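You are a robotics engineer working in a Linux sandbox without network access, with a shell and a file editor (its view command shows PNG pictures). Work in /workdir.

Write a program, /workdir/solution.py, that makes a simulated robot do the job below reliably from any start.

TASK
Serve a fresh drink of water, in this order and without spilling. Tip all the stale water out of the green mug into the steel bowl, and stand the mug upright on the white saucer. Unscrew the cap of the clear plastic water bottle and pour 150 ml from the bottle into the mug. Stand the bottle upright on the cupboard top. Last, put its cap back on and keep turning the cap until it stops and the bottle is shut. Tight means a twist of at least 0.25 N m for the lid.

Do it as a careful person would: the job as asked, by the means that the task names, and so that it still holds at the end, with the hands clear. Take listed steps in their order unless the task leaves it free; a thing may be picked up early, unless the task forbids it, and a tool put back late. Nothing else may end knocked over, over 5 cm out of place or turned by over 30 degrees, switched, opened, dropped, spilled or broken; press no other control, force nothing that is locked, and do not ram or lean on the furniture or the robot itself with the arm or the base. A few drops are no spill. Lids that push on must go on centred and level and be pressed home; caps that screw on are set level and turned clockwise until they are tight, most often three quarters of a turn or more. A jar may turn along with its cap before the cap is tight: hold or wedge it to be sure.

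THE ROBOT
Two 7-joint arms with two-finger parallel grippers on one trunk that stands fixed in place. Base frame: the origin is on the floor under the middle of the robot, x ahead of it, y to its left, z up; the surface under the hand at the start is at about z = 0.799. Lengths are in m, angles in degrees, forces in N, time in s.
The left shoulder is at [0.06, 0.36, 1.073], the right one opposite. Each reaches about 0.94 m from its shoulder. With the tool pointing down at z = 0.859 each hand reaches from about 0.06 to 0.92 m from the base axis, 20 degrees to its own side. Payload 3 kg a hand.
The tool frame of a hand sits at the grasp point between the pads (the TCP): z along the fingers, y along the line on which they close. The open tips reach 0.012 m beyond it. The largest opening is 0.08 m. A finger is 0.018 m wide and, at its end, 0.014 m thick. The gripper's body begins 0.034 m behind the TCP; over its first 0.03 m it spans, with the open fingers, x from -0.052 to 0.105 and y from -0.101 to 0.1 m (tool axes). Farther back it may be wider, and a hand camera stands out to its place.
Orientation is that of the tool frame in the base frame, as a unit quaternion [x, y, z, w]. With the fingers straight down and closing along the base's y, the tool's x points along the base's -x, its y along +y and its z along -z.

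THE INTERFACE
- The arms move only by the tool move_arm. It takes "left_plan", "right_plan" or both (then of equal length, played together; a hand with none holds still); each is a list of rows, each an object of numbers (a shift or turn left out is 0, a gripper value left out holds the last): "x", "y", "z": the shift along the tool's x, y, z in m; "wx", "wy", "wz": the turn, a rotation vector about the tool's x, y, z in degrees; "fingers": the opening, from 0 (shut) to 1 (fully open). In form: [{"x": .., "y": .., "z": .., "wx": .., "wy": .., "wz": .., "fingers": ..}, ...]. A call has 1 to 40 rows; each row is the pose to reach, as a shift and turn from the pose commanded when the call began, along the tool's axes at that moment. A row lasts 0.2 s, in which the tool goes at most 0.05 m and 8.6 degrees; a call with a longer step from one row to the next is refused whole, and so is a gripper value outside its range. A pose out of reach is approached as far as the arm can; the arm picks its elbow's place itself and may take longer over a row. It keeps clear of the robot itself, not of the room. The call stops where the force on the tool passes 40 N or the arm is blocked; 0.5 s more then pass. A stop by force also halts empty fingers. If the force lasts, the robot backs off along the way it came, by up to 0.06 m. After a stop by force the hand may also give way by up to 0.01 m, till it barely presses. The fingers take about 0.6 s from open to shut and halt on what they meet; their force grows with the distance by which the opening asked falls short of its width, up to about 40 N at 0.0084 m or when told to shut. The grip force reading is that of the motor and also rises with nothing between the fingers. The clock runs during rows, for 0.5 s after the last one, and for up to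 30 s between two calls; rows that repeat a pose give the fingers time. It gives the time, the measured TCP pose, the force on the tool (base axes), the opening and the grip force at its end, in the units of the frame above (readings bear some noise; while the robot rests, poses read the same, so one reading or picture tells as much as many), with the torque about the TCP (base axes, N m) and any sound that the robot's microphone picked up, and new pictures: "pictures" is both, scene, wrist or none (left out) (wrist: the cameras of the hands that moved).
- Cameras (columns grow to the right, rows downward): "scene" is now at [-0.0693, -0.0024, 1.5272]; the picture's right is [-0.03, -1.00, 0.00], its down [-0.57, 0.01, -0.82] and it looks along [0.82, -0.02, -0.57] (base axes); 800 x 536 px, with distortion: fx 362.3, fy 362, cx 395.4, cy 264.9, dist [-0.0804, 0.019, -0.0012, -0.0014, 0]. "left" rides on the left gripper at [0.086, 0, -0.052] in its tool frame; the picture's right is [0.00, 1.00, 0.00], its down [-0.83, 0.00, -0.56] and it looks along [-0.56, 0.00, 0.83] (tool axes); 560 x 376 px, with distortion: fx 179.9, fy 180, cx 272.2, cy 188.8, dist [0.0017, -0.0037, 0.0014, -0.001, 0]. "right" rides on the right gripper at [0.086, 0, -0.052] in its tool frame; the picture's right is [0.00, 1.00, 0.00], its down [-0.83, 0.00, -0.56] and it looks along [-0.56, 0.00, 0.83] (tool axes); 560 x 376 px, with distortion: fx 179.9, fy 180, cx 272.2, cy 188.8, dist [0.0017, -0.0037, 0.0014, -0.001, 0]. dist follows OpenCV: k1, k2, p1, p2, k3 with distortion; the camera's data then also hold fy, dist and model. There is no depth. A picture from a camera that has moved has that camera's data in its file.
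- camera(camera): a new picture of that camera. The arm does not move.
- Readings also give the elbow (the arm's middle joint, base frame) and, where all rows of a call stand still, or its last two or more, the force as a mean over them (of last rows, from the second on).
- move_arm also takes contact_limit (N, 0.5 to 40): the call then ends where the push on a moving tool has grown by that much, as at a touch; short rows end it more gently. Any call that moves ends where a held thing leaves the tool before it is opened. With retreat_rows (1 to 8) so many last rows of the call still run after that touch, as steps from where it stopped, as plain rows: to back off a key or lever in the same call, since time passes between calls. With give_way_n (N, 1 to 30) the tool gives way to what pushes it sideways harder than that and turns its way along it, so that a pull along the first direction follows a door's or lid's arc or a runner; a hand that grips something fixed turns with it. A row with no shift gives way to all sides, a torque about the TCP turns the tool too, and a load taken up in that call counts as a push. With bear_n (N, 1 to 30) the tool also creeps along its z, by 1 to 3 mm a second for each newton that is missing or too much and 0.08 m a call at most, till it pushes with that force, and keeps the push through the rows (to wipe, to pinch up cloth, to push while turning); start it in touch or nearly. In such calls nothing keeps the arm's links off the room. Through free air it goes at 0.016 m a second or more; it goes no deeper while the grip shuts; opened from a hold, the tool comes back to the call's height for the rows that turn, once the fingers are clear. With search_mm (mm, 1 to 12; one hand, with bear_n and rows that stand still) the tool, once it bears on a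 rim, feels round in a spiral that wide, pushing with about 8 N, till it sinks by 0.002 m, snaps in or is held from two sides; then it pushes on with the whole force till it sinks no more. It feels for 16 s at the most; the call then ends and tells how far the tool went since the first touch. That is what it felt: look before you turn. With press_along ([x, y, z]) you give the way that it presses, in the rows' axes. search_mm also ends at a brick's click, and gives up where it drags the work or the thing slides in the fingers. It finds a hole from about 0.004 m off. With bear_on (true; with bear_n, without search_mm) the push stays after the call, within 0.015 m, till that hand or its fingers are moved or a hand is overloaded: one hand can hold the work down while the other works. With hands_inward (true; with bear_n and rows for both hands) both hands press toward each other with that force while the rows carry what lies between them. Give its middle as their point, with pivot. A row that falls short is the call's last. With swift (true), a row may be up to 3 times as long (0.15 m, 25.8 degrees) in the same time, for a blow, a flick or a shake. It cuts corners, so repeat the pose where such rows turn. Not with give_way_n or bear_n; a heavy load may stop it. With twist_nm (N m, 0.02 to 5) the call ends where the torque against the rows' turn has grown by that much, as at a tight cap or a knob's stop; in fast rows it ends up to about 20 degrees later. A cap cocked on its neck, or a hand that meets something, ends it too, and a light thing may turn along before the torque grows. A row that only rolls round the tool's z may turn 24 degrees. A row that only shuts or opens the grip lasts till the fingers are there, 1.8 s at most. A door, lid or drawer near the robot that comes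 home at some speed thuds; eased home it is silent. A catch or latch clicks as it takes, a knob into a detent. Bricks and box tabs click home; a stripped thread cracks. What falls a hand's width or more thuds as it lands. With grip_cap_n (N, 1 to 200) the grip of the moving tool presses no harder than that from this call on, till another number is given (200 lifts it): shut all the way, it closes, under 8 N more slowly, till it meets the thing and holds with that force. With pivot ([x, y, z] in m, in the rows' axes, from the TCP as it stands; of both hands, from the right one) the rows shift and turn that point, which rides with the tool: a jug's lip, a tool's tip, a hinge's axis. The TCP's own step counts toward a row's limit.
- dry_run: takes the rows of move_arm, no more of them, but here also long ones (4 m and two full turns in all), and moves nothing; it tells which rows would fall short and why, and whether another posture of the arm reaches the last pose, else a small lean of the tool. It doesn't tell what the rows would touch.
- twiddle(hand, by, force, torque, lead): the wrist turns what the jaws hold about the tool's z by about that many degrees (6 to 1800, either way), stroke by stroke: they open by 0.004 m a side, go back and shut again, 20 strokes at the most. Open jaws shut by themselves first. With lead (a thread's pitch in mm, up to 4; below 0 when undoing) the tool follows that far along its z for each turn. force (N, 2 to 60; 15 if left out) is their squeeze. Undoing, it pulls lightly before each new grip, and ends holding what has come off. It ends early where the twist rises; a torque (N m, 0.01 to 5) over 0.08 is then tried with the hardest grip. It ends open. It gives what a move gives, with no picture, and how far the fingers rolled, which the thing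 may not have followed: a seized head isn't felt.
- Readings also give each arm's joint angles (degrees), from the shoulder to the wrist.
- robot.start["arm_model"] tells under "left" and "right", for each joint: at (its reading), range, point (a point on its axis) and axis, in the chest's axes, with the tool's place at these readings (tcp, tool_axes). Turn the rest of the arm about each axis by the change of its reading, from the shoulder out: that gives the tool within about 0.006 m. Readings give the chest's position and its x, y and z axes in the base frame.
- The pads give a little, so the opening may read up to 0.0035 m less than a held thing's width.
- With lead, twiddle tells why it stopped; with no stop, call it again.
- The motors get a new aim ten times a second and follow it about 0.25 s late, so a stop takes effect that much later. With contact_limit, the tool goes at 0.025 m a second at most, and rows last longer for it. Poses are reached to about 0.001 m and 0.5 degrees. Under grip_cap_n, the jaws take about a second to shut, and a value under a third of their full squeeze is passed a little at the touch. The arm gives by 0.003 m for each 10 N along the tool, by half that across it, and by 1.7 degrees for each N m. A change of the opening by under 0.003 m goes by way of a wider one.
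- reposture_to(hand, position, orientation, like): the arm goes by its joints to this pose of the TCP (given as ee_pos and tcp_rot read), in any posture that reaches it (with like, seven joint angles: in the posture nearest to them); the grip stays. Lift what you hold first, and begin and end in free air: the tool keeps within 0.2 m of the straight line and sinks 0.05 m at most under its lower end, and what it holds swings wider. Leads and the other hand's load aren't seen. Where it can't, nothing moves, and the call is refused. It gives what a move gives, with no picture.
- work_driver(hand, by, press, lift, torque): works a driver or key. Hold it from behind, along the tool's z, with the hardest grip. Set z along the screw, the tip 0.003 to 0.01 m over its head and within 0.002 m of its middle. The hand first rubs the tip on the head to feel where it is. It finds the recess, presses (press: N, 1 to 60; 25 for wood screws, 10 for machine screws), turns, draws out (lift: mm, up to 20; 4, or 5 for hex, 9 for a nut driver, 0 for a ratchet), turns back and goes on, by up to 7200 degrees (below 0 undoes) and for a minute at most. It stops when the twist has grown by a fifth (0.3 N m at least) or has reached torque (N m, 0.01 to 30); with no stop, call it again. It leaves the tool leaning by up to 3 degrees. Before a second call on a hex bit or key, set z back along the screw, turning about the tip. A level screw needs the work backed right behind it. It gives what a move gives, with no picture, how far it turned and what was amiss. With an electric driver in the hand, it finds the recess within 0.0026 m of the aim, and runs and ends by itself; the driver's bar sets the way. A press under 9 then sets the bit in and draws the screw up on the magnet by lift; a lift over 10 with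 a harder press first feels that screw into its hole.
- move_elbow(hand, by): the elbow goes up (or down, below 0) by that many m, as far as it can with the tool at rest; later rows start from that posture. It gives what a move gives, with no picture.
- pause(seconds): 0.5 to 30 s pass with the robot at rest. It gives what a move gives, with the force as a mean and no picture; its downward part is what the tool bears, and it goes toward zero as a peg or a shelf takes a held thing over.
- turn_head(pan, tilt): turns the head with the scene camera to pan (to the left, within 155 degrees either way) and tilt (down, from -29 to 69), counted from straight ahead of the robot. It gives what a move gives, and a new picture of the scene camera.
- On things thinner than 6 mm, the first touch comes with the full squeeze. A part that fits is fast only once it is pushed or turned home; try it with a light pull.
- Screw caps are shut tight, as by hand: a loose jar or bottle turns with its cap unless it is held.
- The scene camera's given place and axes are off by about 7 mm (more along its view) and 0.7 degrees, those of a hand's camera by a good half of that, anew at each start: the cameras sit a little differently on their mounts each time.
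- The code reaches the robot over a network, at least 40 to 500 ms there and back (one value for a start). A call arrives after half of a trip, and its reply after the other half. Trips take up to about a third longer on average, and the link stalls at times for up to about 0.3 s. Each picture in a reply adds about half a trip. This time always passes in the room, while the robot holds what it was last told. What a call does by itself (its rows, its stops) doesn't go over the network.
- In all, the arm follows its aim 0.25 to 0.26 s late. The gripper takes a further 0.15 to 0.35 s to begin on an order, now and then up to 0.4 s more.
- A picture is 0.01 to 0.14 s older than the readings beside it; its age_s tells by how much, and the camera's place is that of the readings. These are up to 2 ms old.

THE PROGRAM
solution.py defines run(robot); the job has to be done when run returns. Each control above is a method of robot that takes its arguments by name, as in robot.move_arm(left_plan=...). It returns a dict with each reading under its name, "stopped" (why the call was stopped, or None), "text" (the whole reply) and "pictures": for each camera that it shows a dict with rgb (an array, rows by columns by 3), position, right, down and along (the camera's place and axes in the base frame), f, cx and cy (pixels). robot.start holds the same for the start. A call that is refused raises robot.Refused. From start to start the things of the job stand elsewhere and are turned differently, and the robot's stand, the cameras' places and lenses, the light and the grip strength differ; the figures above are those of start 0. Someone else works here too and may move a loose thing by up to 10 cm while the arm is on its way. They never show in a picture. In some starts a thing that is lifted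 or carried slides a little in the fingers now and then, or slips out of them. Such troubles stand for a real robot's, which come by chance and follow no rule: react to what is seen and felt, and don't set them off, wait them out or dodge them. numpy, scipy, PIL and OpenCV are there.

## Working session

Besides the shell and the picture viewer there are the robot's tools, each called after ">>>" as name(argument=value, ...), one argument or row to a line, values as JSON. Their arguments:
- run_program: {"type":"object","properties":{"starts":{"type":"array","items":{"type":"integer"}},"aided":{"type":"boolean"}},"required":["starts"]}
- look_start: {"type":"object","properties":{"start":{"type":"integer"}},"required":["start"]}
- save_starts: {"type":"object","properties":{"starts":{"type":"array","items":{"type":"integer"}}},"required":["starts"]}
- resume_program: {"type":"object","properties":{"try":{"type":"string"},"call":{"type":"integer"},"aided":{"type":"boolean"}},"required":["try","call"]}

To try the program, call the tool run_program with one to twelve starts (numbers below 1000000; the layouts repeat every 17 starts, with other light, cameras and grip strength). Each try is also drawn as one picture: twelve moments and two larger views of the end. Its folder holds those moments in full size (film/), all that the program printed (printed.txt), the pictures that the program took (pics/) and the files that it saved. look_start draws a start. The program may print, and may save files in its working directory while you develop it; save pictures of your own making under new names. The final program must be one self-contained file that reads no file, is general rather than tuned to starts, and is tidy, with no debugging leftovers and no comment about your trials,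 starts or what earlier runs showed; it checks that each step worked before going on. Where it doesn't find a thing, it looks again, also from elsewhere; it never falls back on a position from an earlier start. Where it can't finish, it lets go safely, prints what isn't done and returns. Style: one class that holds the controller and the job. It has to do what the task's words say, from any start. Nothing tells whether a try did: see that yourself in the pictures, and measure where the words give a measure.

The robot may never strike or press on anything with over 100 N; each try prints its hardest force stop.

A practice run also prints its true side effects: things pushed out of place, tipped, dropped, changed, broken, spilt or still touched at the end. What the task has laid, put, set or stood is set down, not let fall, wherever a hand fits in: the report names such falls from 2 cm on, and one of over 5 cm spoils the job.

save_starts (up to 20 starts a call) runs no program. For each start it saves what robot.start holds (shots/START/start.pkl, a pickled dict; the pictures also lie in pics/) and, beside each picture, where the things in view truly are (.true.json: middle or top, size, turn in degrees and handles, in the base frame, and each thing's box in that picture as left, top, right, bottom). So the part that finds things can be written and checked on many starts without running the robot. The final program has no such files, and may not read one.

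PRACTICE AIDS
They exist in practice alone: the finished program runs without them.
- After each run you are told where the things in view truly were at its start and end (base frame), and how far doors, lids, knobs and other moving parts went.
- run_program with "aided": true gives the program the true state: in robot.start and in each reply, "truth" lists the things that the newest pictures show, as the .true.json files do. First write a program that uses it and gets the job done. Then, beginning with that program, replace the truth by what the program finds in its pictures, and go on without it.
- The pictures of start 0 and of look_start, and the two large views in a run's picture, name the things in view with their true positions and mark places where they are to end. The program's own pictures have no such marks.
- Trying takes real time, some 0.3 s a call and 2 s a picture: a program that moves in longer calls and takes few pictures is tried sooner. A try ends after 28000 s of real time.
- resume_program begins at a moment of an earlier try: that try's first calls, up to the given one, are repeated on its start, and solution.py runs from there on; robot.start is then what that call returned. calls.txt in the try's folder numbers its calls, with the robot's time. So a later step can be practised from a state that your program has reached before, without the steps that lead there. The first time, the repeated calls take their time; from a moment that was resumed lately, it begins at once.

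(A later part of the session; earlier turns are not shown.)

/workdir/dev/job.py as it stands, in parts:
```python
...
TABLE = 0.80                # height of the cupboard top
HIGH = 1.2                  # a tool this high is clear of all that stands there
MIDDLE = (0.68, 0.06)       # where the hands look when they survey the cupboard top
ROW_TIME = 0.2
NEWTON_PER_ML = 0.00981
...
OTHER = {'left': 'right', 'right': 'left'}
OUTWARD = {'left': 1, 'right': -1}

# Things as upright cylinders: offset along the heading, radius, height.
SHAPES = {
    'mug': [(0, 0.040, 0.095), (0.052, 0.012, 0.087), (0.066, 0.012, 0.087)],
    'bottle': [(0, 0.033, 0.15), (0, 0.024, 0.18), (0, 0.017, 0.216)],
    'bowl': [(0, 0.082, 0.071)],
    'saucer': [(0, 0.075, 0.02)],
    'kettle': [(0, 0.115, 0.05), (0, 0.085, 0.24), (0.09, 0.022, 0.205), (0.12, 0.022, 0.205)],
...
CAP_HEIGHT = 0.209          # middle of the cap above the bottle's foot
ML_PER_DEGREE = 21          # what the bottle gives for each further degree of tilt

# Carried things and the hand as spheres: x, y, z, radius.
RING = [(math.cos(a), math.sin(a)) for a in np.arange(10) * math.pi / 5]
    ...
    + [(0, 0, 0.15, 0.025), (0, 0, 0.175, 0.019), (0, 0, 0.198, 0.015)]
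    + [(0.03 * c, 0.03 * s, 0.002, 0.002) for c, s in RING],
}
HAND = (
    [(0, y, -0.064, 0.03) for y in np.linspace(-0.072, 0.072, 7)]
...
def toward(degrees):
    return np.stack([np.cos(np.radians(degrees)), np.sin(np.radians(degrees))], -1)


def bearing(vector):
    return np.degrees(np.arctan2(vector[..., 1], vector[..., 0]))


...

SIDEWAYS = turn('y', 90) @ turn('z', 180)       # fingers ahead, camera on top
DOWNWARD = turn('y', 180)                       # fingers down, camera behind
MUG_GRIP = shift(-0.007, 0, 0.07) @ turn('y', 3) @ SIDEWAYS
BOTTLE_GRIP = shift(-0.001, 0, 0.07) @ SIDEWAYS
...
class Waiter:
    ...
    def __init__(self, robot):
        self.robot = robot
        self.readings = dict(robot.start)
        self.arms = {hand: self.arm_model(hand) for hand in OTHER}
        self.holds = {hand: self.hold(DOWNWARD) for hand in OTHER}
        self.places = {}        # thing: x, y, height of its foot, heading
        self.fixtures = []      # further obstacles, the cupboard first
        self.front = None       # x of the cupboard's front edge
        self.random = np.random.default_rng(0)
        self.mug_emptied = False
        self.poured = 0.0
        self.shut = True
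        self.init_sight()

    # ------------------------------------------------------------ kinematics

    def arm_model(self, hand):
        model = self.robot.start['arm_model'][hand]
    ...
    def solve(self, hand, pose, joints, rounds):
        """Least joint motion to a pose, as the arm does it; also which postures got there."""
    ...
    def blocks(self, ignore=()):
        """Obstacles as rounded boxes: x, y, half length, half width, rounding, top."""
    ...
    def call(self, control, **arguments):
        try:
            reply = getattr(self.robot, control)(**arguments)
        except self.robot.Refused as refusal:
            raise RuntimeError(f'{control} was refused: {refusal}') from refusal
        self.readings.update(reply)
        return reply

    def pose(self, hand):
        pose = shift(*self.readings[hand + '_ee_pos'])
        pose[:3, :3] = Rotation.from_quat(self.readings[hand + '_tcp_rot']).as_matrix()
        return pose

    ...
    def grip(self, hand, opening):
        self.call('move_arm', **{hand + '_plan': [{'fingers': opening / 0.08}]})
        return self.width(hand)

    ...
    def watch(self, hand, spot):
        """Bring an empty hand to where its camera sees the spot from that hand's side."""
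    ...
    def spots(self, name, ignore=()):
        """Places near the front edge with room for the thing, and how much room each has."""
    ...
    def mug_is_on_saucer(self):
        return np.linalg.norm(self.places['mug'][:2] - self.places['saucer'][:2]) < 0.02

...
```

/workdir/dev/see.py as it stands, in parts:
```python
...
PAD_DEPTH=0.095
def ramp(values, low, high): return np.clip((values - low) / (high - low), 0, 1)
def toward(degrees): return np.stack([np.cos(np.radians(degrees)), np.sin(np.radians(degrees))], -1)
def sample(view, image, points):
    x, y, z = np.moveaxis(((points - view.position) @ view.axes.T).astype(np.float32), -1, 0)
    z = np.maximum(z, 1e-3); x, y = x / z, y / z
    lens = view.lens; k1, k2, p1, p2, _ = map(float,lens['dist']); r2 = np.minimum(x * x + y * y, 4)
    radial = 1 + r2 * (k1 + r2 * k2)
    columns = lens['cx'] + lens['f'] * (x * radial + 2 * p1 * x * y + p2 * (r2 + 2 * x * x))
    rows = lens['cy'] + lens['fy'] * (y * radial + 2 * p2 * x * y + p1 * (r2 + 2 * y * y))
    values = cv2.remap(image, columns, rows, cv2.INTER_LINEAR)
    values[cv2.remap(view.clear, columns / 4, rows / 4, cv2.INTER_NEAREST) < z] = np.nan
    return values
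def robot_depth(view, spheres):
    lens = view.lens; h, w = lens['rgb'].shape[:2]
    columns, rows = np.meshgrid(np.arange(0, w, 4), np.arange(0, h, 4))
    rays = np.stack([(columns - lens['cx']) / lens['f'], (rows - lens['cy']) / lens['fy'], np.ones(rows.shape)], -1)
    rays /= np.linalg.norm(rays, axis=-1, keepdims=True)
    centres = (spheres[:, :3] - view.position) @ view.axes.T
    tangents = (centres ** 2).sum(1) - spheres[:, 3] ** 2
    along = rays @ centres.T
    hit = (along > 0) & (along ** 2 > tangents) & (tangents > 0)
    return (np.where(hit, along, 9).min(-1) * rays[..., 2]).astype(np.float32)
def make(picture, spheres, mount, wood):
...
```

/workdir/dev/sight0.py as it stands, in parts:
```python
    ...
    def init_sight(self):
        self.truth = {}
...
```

```bash
cd /workdir/dev; cp job.py job_v1.py; python3 - <<'EOF'
s=open('job.py').read()
def rep(a,b,cnt=1):
    global s
    assert s.count(a)>=1,a
    s=s.replace(a,b,cnt)
def between(a,b,new):
    global s
    i=s.index(a); j=s.index(b,i); s=s[:i]+new+s[j:]

rep("""MIDDLE = (0.68, 0.06)       # where the hands look when they survey the cupboard top
""","""LOOKOUTS = ((0.68, 0.06), (0.78, -0.06), (0.72, 0.18))      # what the hands face to survey the top
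""")
rep("""OUTWARD = {'left': 1, 'right': -1}
""","""OUTWARD = {'left': 1, 'right': -1}
CAMERAS = ('left', 'right', 'scene')
LOOSE = ('mug', 'bottle', 'saucer', 'bowl')
""")
rep("""ML_PER_DEGREE = 21          # what the bottle gives for each further degree of tilt
""","""WELL = 0.006                # height of the saucer's well
ML_PER_DEGREE = 20          # what the bottle gives for each further degree of tilt
WEIGHING_ML = 16            # scatter of a weighing that lasts one second

# What the cameras go by: the rims of flat things (material, radius, height),
# the curves of handles (material, radii, heights), the least fit that counts,
# and the outline of an open finger's pad in a plane across the hand camera's view.
RIMS = {'saucer': ('plain', 0.0755, 0.02), 'bowl': ('plain', 0.081, 0.0685), 'kettle': ('dark', 0.058, 0.214)}
HANDLES = {
    'mug': ('green', (0.05, 0.06, 0.068, 0.072, 0.071, 0.066, 0.058), (0.081, 0.079, 0.072, 0.06, 0.048, 0.037, 0.027)),
    'kettle': ('dark', (0.09, 0.105, 0.122, 0.124, 0.124, 0.11), (0.198, 0.195, 0.17, 0.13, 0.09, 0.063)),
}
LEAST_FIT = {'mug': 0.3, 'saucer': 0.3, 'bowl': 0.25, 'kettle': 0.3, 'cap': 0.4, 'label': 0.15, 'neck': 0.12}
PAD = np.array([(0.0391, 0.0302), (0.0494, 0.0302), (0.0567, 0.044),
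                (0.0501, 0.0544), (0.0417, 0.0544), (0.0367, 0.04)])
PAD_DEPTH = 0.095
""")
rep("""    + [(0.03 * c, 0.03 * s, 0.002, 0.002) for c, s in RING],
}""","""    + [(0.03 * c, 0.03 * s, 0.002, 0.002) for c, s in RING],
    'cap': [(0, 0, CAP_HEIGHT, 0.017)],
}""")
rep("""

SIDEWAYS =""","""

def ramp(values, low, high):
    return np.clip((values - low) / (high - low), 0, 1)


def lattice(reach, step):
    \"\"\"Offsets out to that reach along x, y and z.\"\"\"
    counts = np.round(np.divide(reach, step))
    return np.stack(np.meshgrid(*[np.arange(-n, n + 1) * step for n in counts], indexing='ij'), -1)


def climb(rate, centre, reach, step):
    \"\"\"The point near the centre that rates highest, found on ever finer lattices.\"\"\"
    while step > 0.0002:
        points = centre + lattice(reach, step).reshape(-1, 3)
        centre = points[rate(points, step).argmax()]
        reach, step = 1.5 * step * np.sign(reach), step / 2
    return centre


SIDEWAYS =""")
rep("""        self.shut = True
        self.init_sight()
""","""        self.shut = True
        self.opened = None      # how cap and bottle stood when they parted
        self.mounts = {}        # camera: how far it sits from its given place
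        self.woods = {}         # camera: the colour of the cupboard top in its pictures
        self.overview = []      # the views of the last survey
""")
open('job.py','w').write(s)
EOF
cat > sight1.py <<'EOF'
    # ----------------------------------------------------------------- sight

    def snap(self, camera):
        """A new view: the camera's true place, and maps of what each pixel looks like."""
        picture = self.call('camera', camera=camera)['pictures'][camera]
        rgb = picture['rgb'].astype(np.float32) + 2
        view = SimpleNamespace(camera=camera, lens=picture, position=np.array(picture['position']),
                               axes=np.array([picture['right'], picture['down'], picture['along']]),
                               clear=np.full(rgb.shape[:2], np.inf, np.float32))
        if camera not in self.mounts:
            self.mounts[camera] = self.mount_error(view) if camera in OTHER else np.zeros(3)
        view.position += self.mounts[camera] @ view.axes
        view.clear = self.free_sight(view)
        if camera not in self.woods:
            top = (0.8, 0.03, TABLE) + lattice((0.15, 0.28, 0), 0.01)[:, :, 0]
            self.woods[camera] = np.nanmedian(self.sample(view, rgb, top), (0, 1))
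        red, light, blue = np.moveaxis(rgb / self.woods[camera] * np.float32([1.17, 1, 0.8]), -1, 0)
        red, blue = np.log(red / light), np.log(blue / light)
        green = ramp(-np.maximum(red, blue), 0.1, 0.4)
        plain = ramp(red - blue, 0.3, 0.1) * (1 - green)
        view.maps = dict(green=green, plain=plain, mug=green - plain, red=ramp(red + blue, 0.5, 0.8),
                         dark=ramp(light, 0.65, 0.35) * plain, wood=ramp(np.hypot(red - 0.16, blue + 0.24), 0.2, 0.1),
                         yellow=ramp(np.minimum(red, 0) - blue, 0.15, 0.7))
        return view

    def free_sight(self, view):
        """How far the camera sees at every fourth pixel before the robot is in the way."""
        centres, radii = (np.concatenate(parts) for parts in zip(*map(self.body, OTHER)))
        centres = (centres - view.position) @ view.axes.T
        lens = view.lens
        rows, columns = np.mgrid[:lens['rgb'].shape[0]:4, :lens['rgb'].shape[1]:4]
        rays = np.dstack([(columns - lens['cx']) / lens['f'], (rows - lens['cy']) / lens['fy'], np.ones(rows.shape)])
        rays /= np.linalg.norm(rays, axis=-1, keepdims=True)
        along, tangents = rays @ centres.T, (centres ** 2).sum(1) - radii ** 2
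        hit = (along > 0) & (along ** 2 > tangents) & (tangents > 0)
        return (np.where(hit, along, np.inf).min(-1) * rays[..., 2]).astype(np.float32)

    @staticmethod
    def sample(view, image, points):
        """The image's values at a table of points in the room; NaN where they are out of sight."""
        x, y, z = np.moveaxis(((points - view.position) @ view.axes.T).astype(np.float32), -1, 0)
        z = np.maximum(z, 0.001)
        x, y, lens = x / z, y / z, view.lens
        k1, k2, p1, p2 = map(float, lens['dist'][:4])
        square = np.minimum(x * x + y * y, 4)
        radial = 1 + square * (k1 + square * k2)
        columns = float(lens['cx']) + float(lens['f']) * (x * radial + 2 * p1 * x * y + p2 * (square + 2 * x * x))
        rows = float(lens['cy']) + float(lens['fy']) * (y * radial + 2 * p2 * x * y + p1 * (square + 2 * y * y))
        values = cv2.remap(image, columns, rows, cv2.INTER_LINEAR)
        values[cv2.remap(view.clear, columns / 4, rows / 4, cv2.INTER_NEAREST) < z] = np.nan
        return values

    def mount_error(self, view):
        """How far a hand's camera sits from its given place, by where it sees the open pads."""
        def rate(offsets, step):
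            contrast = 0
            for side, way in itertools.product((-1, 1), (-1, 1)):
                across = (points + way * max(step, 0.0007) * inward) * (side, 1)
                seen = np.c_[across, np.full(len(across), PAD_DEPTH)] - offsets[:, None]
                contrast = contrast + way * self.sample(view, shade, view.position + seen @ view.axes)[side + 1:][:0]
            return contrast

        edges = np.roll(PAD, -1, 0) - PAD
        points = np.vstack([PAD + share * edges for share in np.linspace(0.15, 0.85, 6)])
        inward = np.tile(edges[:, ::-1] * (-1, 1) / np.linalg.norm(edges, axis=1)[:, None], (6, 1))
        shade = -np.log(view.lens['rgb'].mean(2, dtype=np.float32) + 10)
        return climb(rate, np.zeros(3), (0.015,) * 3, 0.0015)
EOF
python3 - <<'EOF'
s=open('/workdir/dev/sight1.py').read()
i=s.index('    def mount_error'); s=s[:i]+'''    def mount_error(self, view):
        """How far a hand's camera sits from its given place, by where it sees the open pads."""
        def shades(offsets, depth):
            half = points + depth * inward
            seen = np.c_[np.vstack([half, half * (-1, 1)]), np.full(2 * len(half), PAD_DEPTH)]
            return self.sample(view, shade, view.position + (seen - offsets[:, None]) @ view.axes)

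        def rate(offsets, step):
            gap = max(step, 0.0007)
            return np.sqrt(np.maximum(shades(offsets, gap) - shades(offsets, -gap), 0)).mean(1)

        edges = np.roll(PAD, -1, 0) - PAD
        points = np.vstack([PAD + share * edges for share in np.linspace(0.15, 0.85, 6)])
        inward = np.tile(edges[:, ::-1] * (-1, 1) / np.linalg.norm(edges, axis=1)[:, None], (6, 1))
        shade = -np.log(view.lens['rgb'].mean(2, dtype=np.float32) + 10)
        return climb(rate, np.zeros(3), (0.015,) * 3, 0.0015)

    def mark(self, name, view):
        """What to know the thing by in this view: the clear bottle shows only its cap, neck or label."""
        if name != 'bottle':
            return name
        return 'label' if view.position[2] < TABLE + 0.22 else 'cap' if self.shut else 'neck'

    @staticmethod
    def outline(mark, gap):
        """A material, and pairs of points round an upright axis of which only the first should show it.

        Each row has an angle from the camera's side, a share of the angle out to
        the silhouette, and then radius and height of the two points.
        """
        ring, arc, sides = range(0, 360, 10), np.linspace(-0.8, 0.8, 9), (-1, 1)
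        if mark == 'mug':
            return 'mug', [(a, 0, 0.0383 + gap, 0.0955, 0.0383 - gap, 0.0955) for a in ring] + [
                (0, k, 0.039 - gap, h, 0.039 + gap, h) for k in sides for h in np.linspace(0.015, 0.085, 9)]
        if mark == 'cap':
            inner, outer = max(0.0155 - gap, 0), 0.0155 + gap
            return 'yellow', [(180, k, inner, 0.2155 - gap / 2, outer, 0.2155 + gap / 2) for k in arc] + [
                (0, k, inner, h, outer, h) for k in sides for h in (0.204, 0.208, 0.212)] + [
                (0, k, inner, 0.205, outer, 0.194 - gap) for k in arc[::2]]
        if mark == 'neck':
            return 'yellow', [(a, 0, 0.0145, 0.197, 0.0145 + k * (0.002 + gap), 0.197) for a in ring for k in sides]
        if mark == 'label':
            return 'green', [(0, k, 0.0315, h, 0.0315, h + way * (0.002 + gap))
                             for k in arc for h, way in ((0.111, 1), (0.111, -1), (0.063, -1))]
        material, radius, height = RIMS[mark]
        return material, [(a, 0, radius - gap, height, radius + gap, height) for a in ring]

    def contrasts(self, view, name, feet, step):
        """For the thing standing at each of the feet, the contrast at each pair of its outline."""
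        rays = view.position - feet
        pixel = np.linalg.norm(rays.mean(0) - (0, 0, 0.1)) / view.lens['f']
        material, rows = self.outline(self.mark(name, view), max(step, 1.5 * pixel))
        rows, distances = np.array(rows), np.hypot(rays[:, :1], rays[:, 1:2])
        silhouette = np.degrees(np.arccos(np.minimum(rows[:, 2::2].mean(1) / distances, 1)))
        ways = toward(bearing(rays)[:, None] + rows[:, 0] + rows[:, 1] * silhouette)
        shown, unshown = (
            self.sample(view, view.maps[material], feet[:, None] + np.dstack([ways * radius[:, None],
                                                                              0 * silhouette + height]))
            for radius, height in (rows[:, 2:4].T, rows[:, 4:].T))
        return shown - unshown

    def fits(self, view, name, feet, step):
        """How well the thing fits at each of the feet; up to half of it may be hidden."""
        contrasts = self.contrasts(view, name, feet, step)
        return np.nansum(contrasts, 1) / np.maximum(np.isfinite(contrasts).sum(1), contrasts.shape[1] / 2)

    def in_sight(self, view, name):
        return np.isfinite(self.contrasts(view, name, self.foot(name)[None], 0)).mean() > 0.45

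    def foot(self, name):
        return self.places[name][:3] + (0, 0, TABLE)

    def refine(self, view, name, foot, reach):
        """The foot nearby at which the thing fits this view best, or None if it does not fit."""
        foot = climb(lambda feet, step: self.fits(view, name, feet, step), foot, reach, 0.003)
        return foot if self.fits(view, name, foot[None], 0.002)[0] > LEAST_FIT[self.mark(name, view)] else None

    def locate(self, name, views, centre, reach):
        """Where within that reach the views agree that the thing stands, or None."""
        step = min(reach) / 30
        feet = centre + lattice((*reach, 0), step)[:, :, 0]
        errors = [0.012 if view.camera == 'scene' else 0.007 * np.linalg.norm(view.position - centre) for view in views]
        total = 0
        for view, error in zip(views, errors):
            fits = self.fits(view, name, feet.reshape(-1, 3), step).reshape(feet.shape[:2])
            total = total + cv2.dilate(np.maximum(fits, 0) ** 2, np.ones((1 + 2 * round(1.5 * error / step),) * 2))
        guess = feet.reshape(-1, 3)[total.argmax()]
        weights, weighted = np.zeros((2, 2)), np.zeros(2)
        for view, error in zip(views, errors):
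            foot = self.refine(view, name, guess, (step + 2.5 * error,) * 2 + (0,))
            if foot is not None:
                ray = foot + (0, 0, SHAPES[name][-1][2]) - view.position
                weight = (np.eye(2) - np.outer(ray[:2], ray[:2]) / (ray @ ray) * 0.95) / error ** 2
                weights, weighted = weights + weight, weighted + weight @ foot[:2]
        return np.linalg.solve(weights, weighted) if weights.any() else None

    def handle_heading(self, name, views):
        """The way the handle points, from where it stands out beside the body."""
        material, radii, heights = HANDLES[name]
        headings, scores = np.arange(-180, 180, 4.0), 0
        offsets = toward(headings)[:, None] * np.array(radii)[:, None]
        for view in views:
            foot = self.refine(view, name, self.foot(name), (0.03 if view.camera == 'scene' else 0.009,) * 2 + (0,))
            if foot is not None:
                points = foot + np.dstack([offsets, 0 * offsets[..., 0] + heights])
                rays = points - view.position
                levels = foot[2] + np.linspace(0, max(heights) * 1.2, 12)[:, None, None]
                crossings = view.position + rays * ((levels - view.position[2]) / rays[..., 2])[..., None]
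                beside = np.linalg.norm((crossings - foot)[..., :2], axis=-1).min(0) > 0.88 * min(radii)
                scores = scores + np.nansum(beside * (self.sample(view, view.maps[material], points) - 0.2), 1)
        if np.isscalar(scores):
            raise RuntimeError(f'the handle of the {name} is not in sight')
        return headings[sum(np.roll(scores, k) for k in (-1, 0, 1)).argmax()]

    def survey(self):
        """Find all things afresh, from further lookouts if the first do not show them."""
        if not self.fixtures:
            self.fixtures = [(0.8, 0, 0.25, 0.8, 0, TABLE)]
        for hand in OTHER:
            self.grip(hand, 0.08)
        self.overview, places = [], {}
        for spot in LOOKOUTS:
            for hand in OTHER:
                self.watch(hand, spot)
            self.overview += [self.snap(camera) for camera in CAMERAS]
            for name in SHAPES:
                places[name] = self.locate(name, self.overview, np.array([0.8, 0.08, TABLE]), (0.24, 0.42))
            missing = [name for name, place in places.items() if place is None]
            if not missing:
                break
        else:
            raise RuntimeError('there is no sign of the ' + ' or the '.join(missing))
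        self.places = {name: np.r_[place, 0, 0] for name, place in places.items()}
        self.places['mug'][2] = WELL * self.mug_is_on_saucer()
        for name in HANDLES:
            self.places[name][3] = self.handle_heading(name, self.overview)
        self.find_fixtures()

    def from_above(self, material, points):
        """What the hands' cameras showed at these points in the survey."""
        return np.array([self.sample(view, view.maps[material], points)
                         for view in self.overview if view.camera in OTHER])

    def find_fixtures(self):
        """The cupboard's edges, the wall behind it, the trunk, and the red gift box with its bow."""
        top = (0.8, 0, TABLE) + lattice((0.4, 0.5, 0), 0.004)[:, :, 0]
        wood = np.nan_to_num(self.from_above('wood', top)).max(0)
        near, far = top[wood.mean(1) > 0.3, 0, 0][[0, -1]]
        self.front = near + 0.016
        self.fixtures = [((near + far) / 2, 0, (far - near) / 2, 0.8, 0, TABLE),
                         (far + 0.52, 0, 0.5, 2, 0, 3), (0, 0, 0, 0, 0.15, 1.6)]
        lid = top + (0, 0, 0.085)
        red = (np.nan_to_num(self.from_above('red', lid) + self.from_above('yellow', lid), nan=1).min(0) > 0.5) \\
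            & (np.nan_to_num(self.from_above('red', lid), nan=0).max(0) > 0.5)
        red = cv2.morphologyEx(red.astype(np.uint8), cv2.MORPH_OPEN, np.ones((6, 6))) > 0
        if red.any():
            low, high = lid[red].min(0)[:2], lid[red].max(0)[:2]
            self.fixtures += [(*(low + high) / 2, *(high - low) / 2, 0.002, TABLE + 0.1),
                              (*(low + high) / 2, 0, 0, 0.045, TABLE + 0.125)]

    def is_bare(self, spots, name):
        """Whether the survey showed bare wood at each spot, wherever no known thing was in the way."""
        ring = np.vstack([(0, 0), SHAPES[name][0][1] * np.array(RING) * 0.8])
        points = np.dstack([spots[:, None] + ring, np.full((len(spots), len(ring)), TABLE)])
        bare = np.nan_to_num(self.from_above('wood', points)).max(0) > 0.3
        near = self.gap(points[..., None, :], 0, self.blocks()[len(self.fixtures):]) < 0.08
        return (bare | near).mean(1) > 0.8

    def look(self, names, cameras):
        """Bring the places of these things up to date, and of any other that has been moved."""
        views = [self.snap(camera) for camera in cameras]
        held = [hold.name for hold in self.holds.values()]
        for name in LOOSE:
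            if name not in names and name in held or not any(self.in_sight(view, name) for view in views):
                continue
            place = self.places[name]
            spot = self.locate(name, views, self.foot(name), (0.12, 0.12))
            if spot is None or np.linalg.norm(spot - place[:2]) > 0.02:
                views += [self.snap(camera) for camera in CAMERAS if camera not in [view.camera for view in views]]
                spot = self.locate(name, views, self.foot(name), (0.12, 0.12))
            if spot is None:
                if name in names:
                    raise RuntimeError(f'the {name} is not in sight')
            elif name in names or np.linalg.norm(spot - place[:2]) > 0.03:
                self.places[name] = np.r_[spot, place[2:]]

    def slide(self, hand):
        """How far the load has slid down in the fingers, as the hand's camera shows; None if it shows none."""
        hold, view = self.holds[hand], self.snap(hand)
        inward = hold.grip @ np.linalg.inv(self.pose(hand))
        view.position, view.axes = inward[:3] @ np.r_[view.position, 1], view.axes @ inward[:3, :3].T
        foot = self.refine(view, hold.name, np.array([0, 0, -0.012]), (0.003, 0.003, 0.018))
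        return None if foot is None else -foot[2]
EOF
python3 - <<'EOF'
s+=''
EOF
python3 - <<'EOF'
import re
src=open('/workdir/dev/sight1.py').read()
print(len(src.split('\n')))
EOF
```

```text
68  File "<stdin>", line 2
    i=s.index('    def mount_error'); s=s[:i]+'''    def mount_error(self, view):
                                              ^
SyntaxError: unterminated triple-quoted string literal (detected at line 194)
Traceback (most recent call last):
  File "<stdin>", line 1, in <module>
NameError: name 's' is not defined
```

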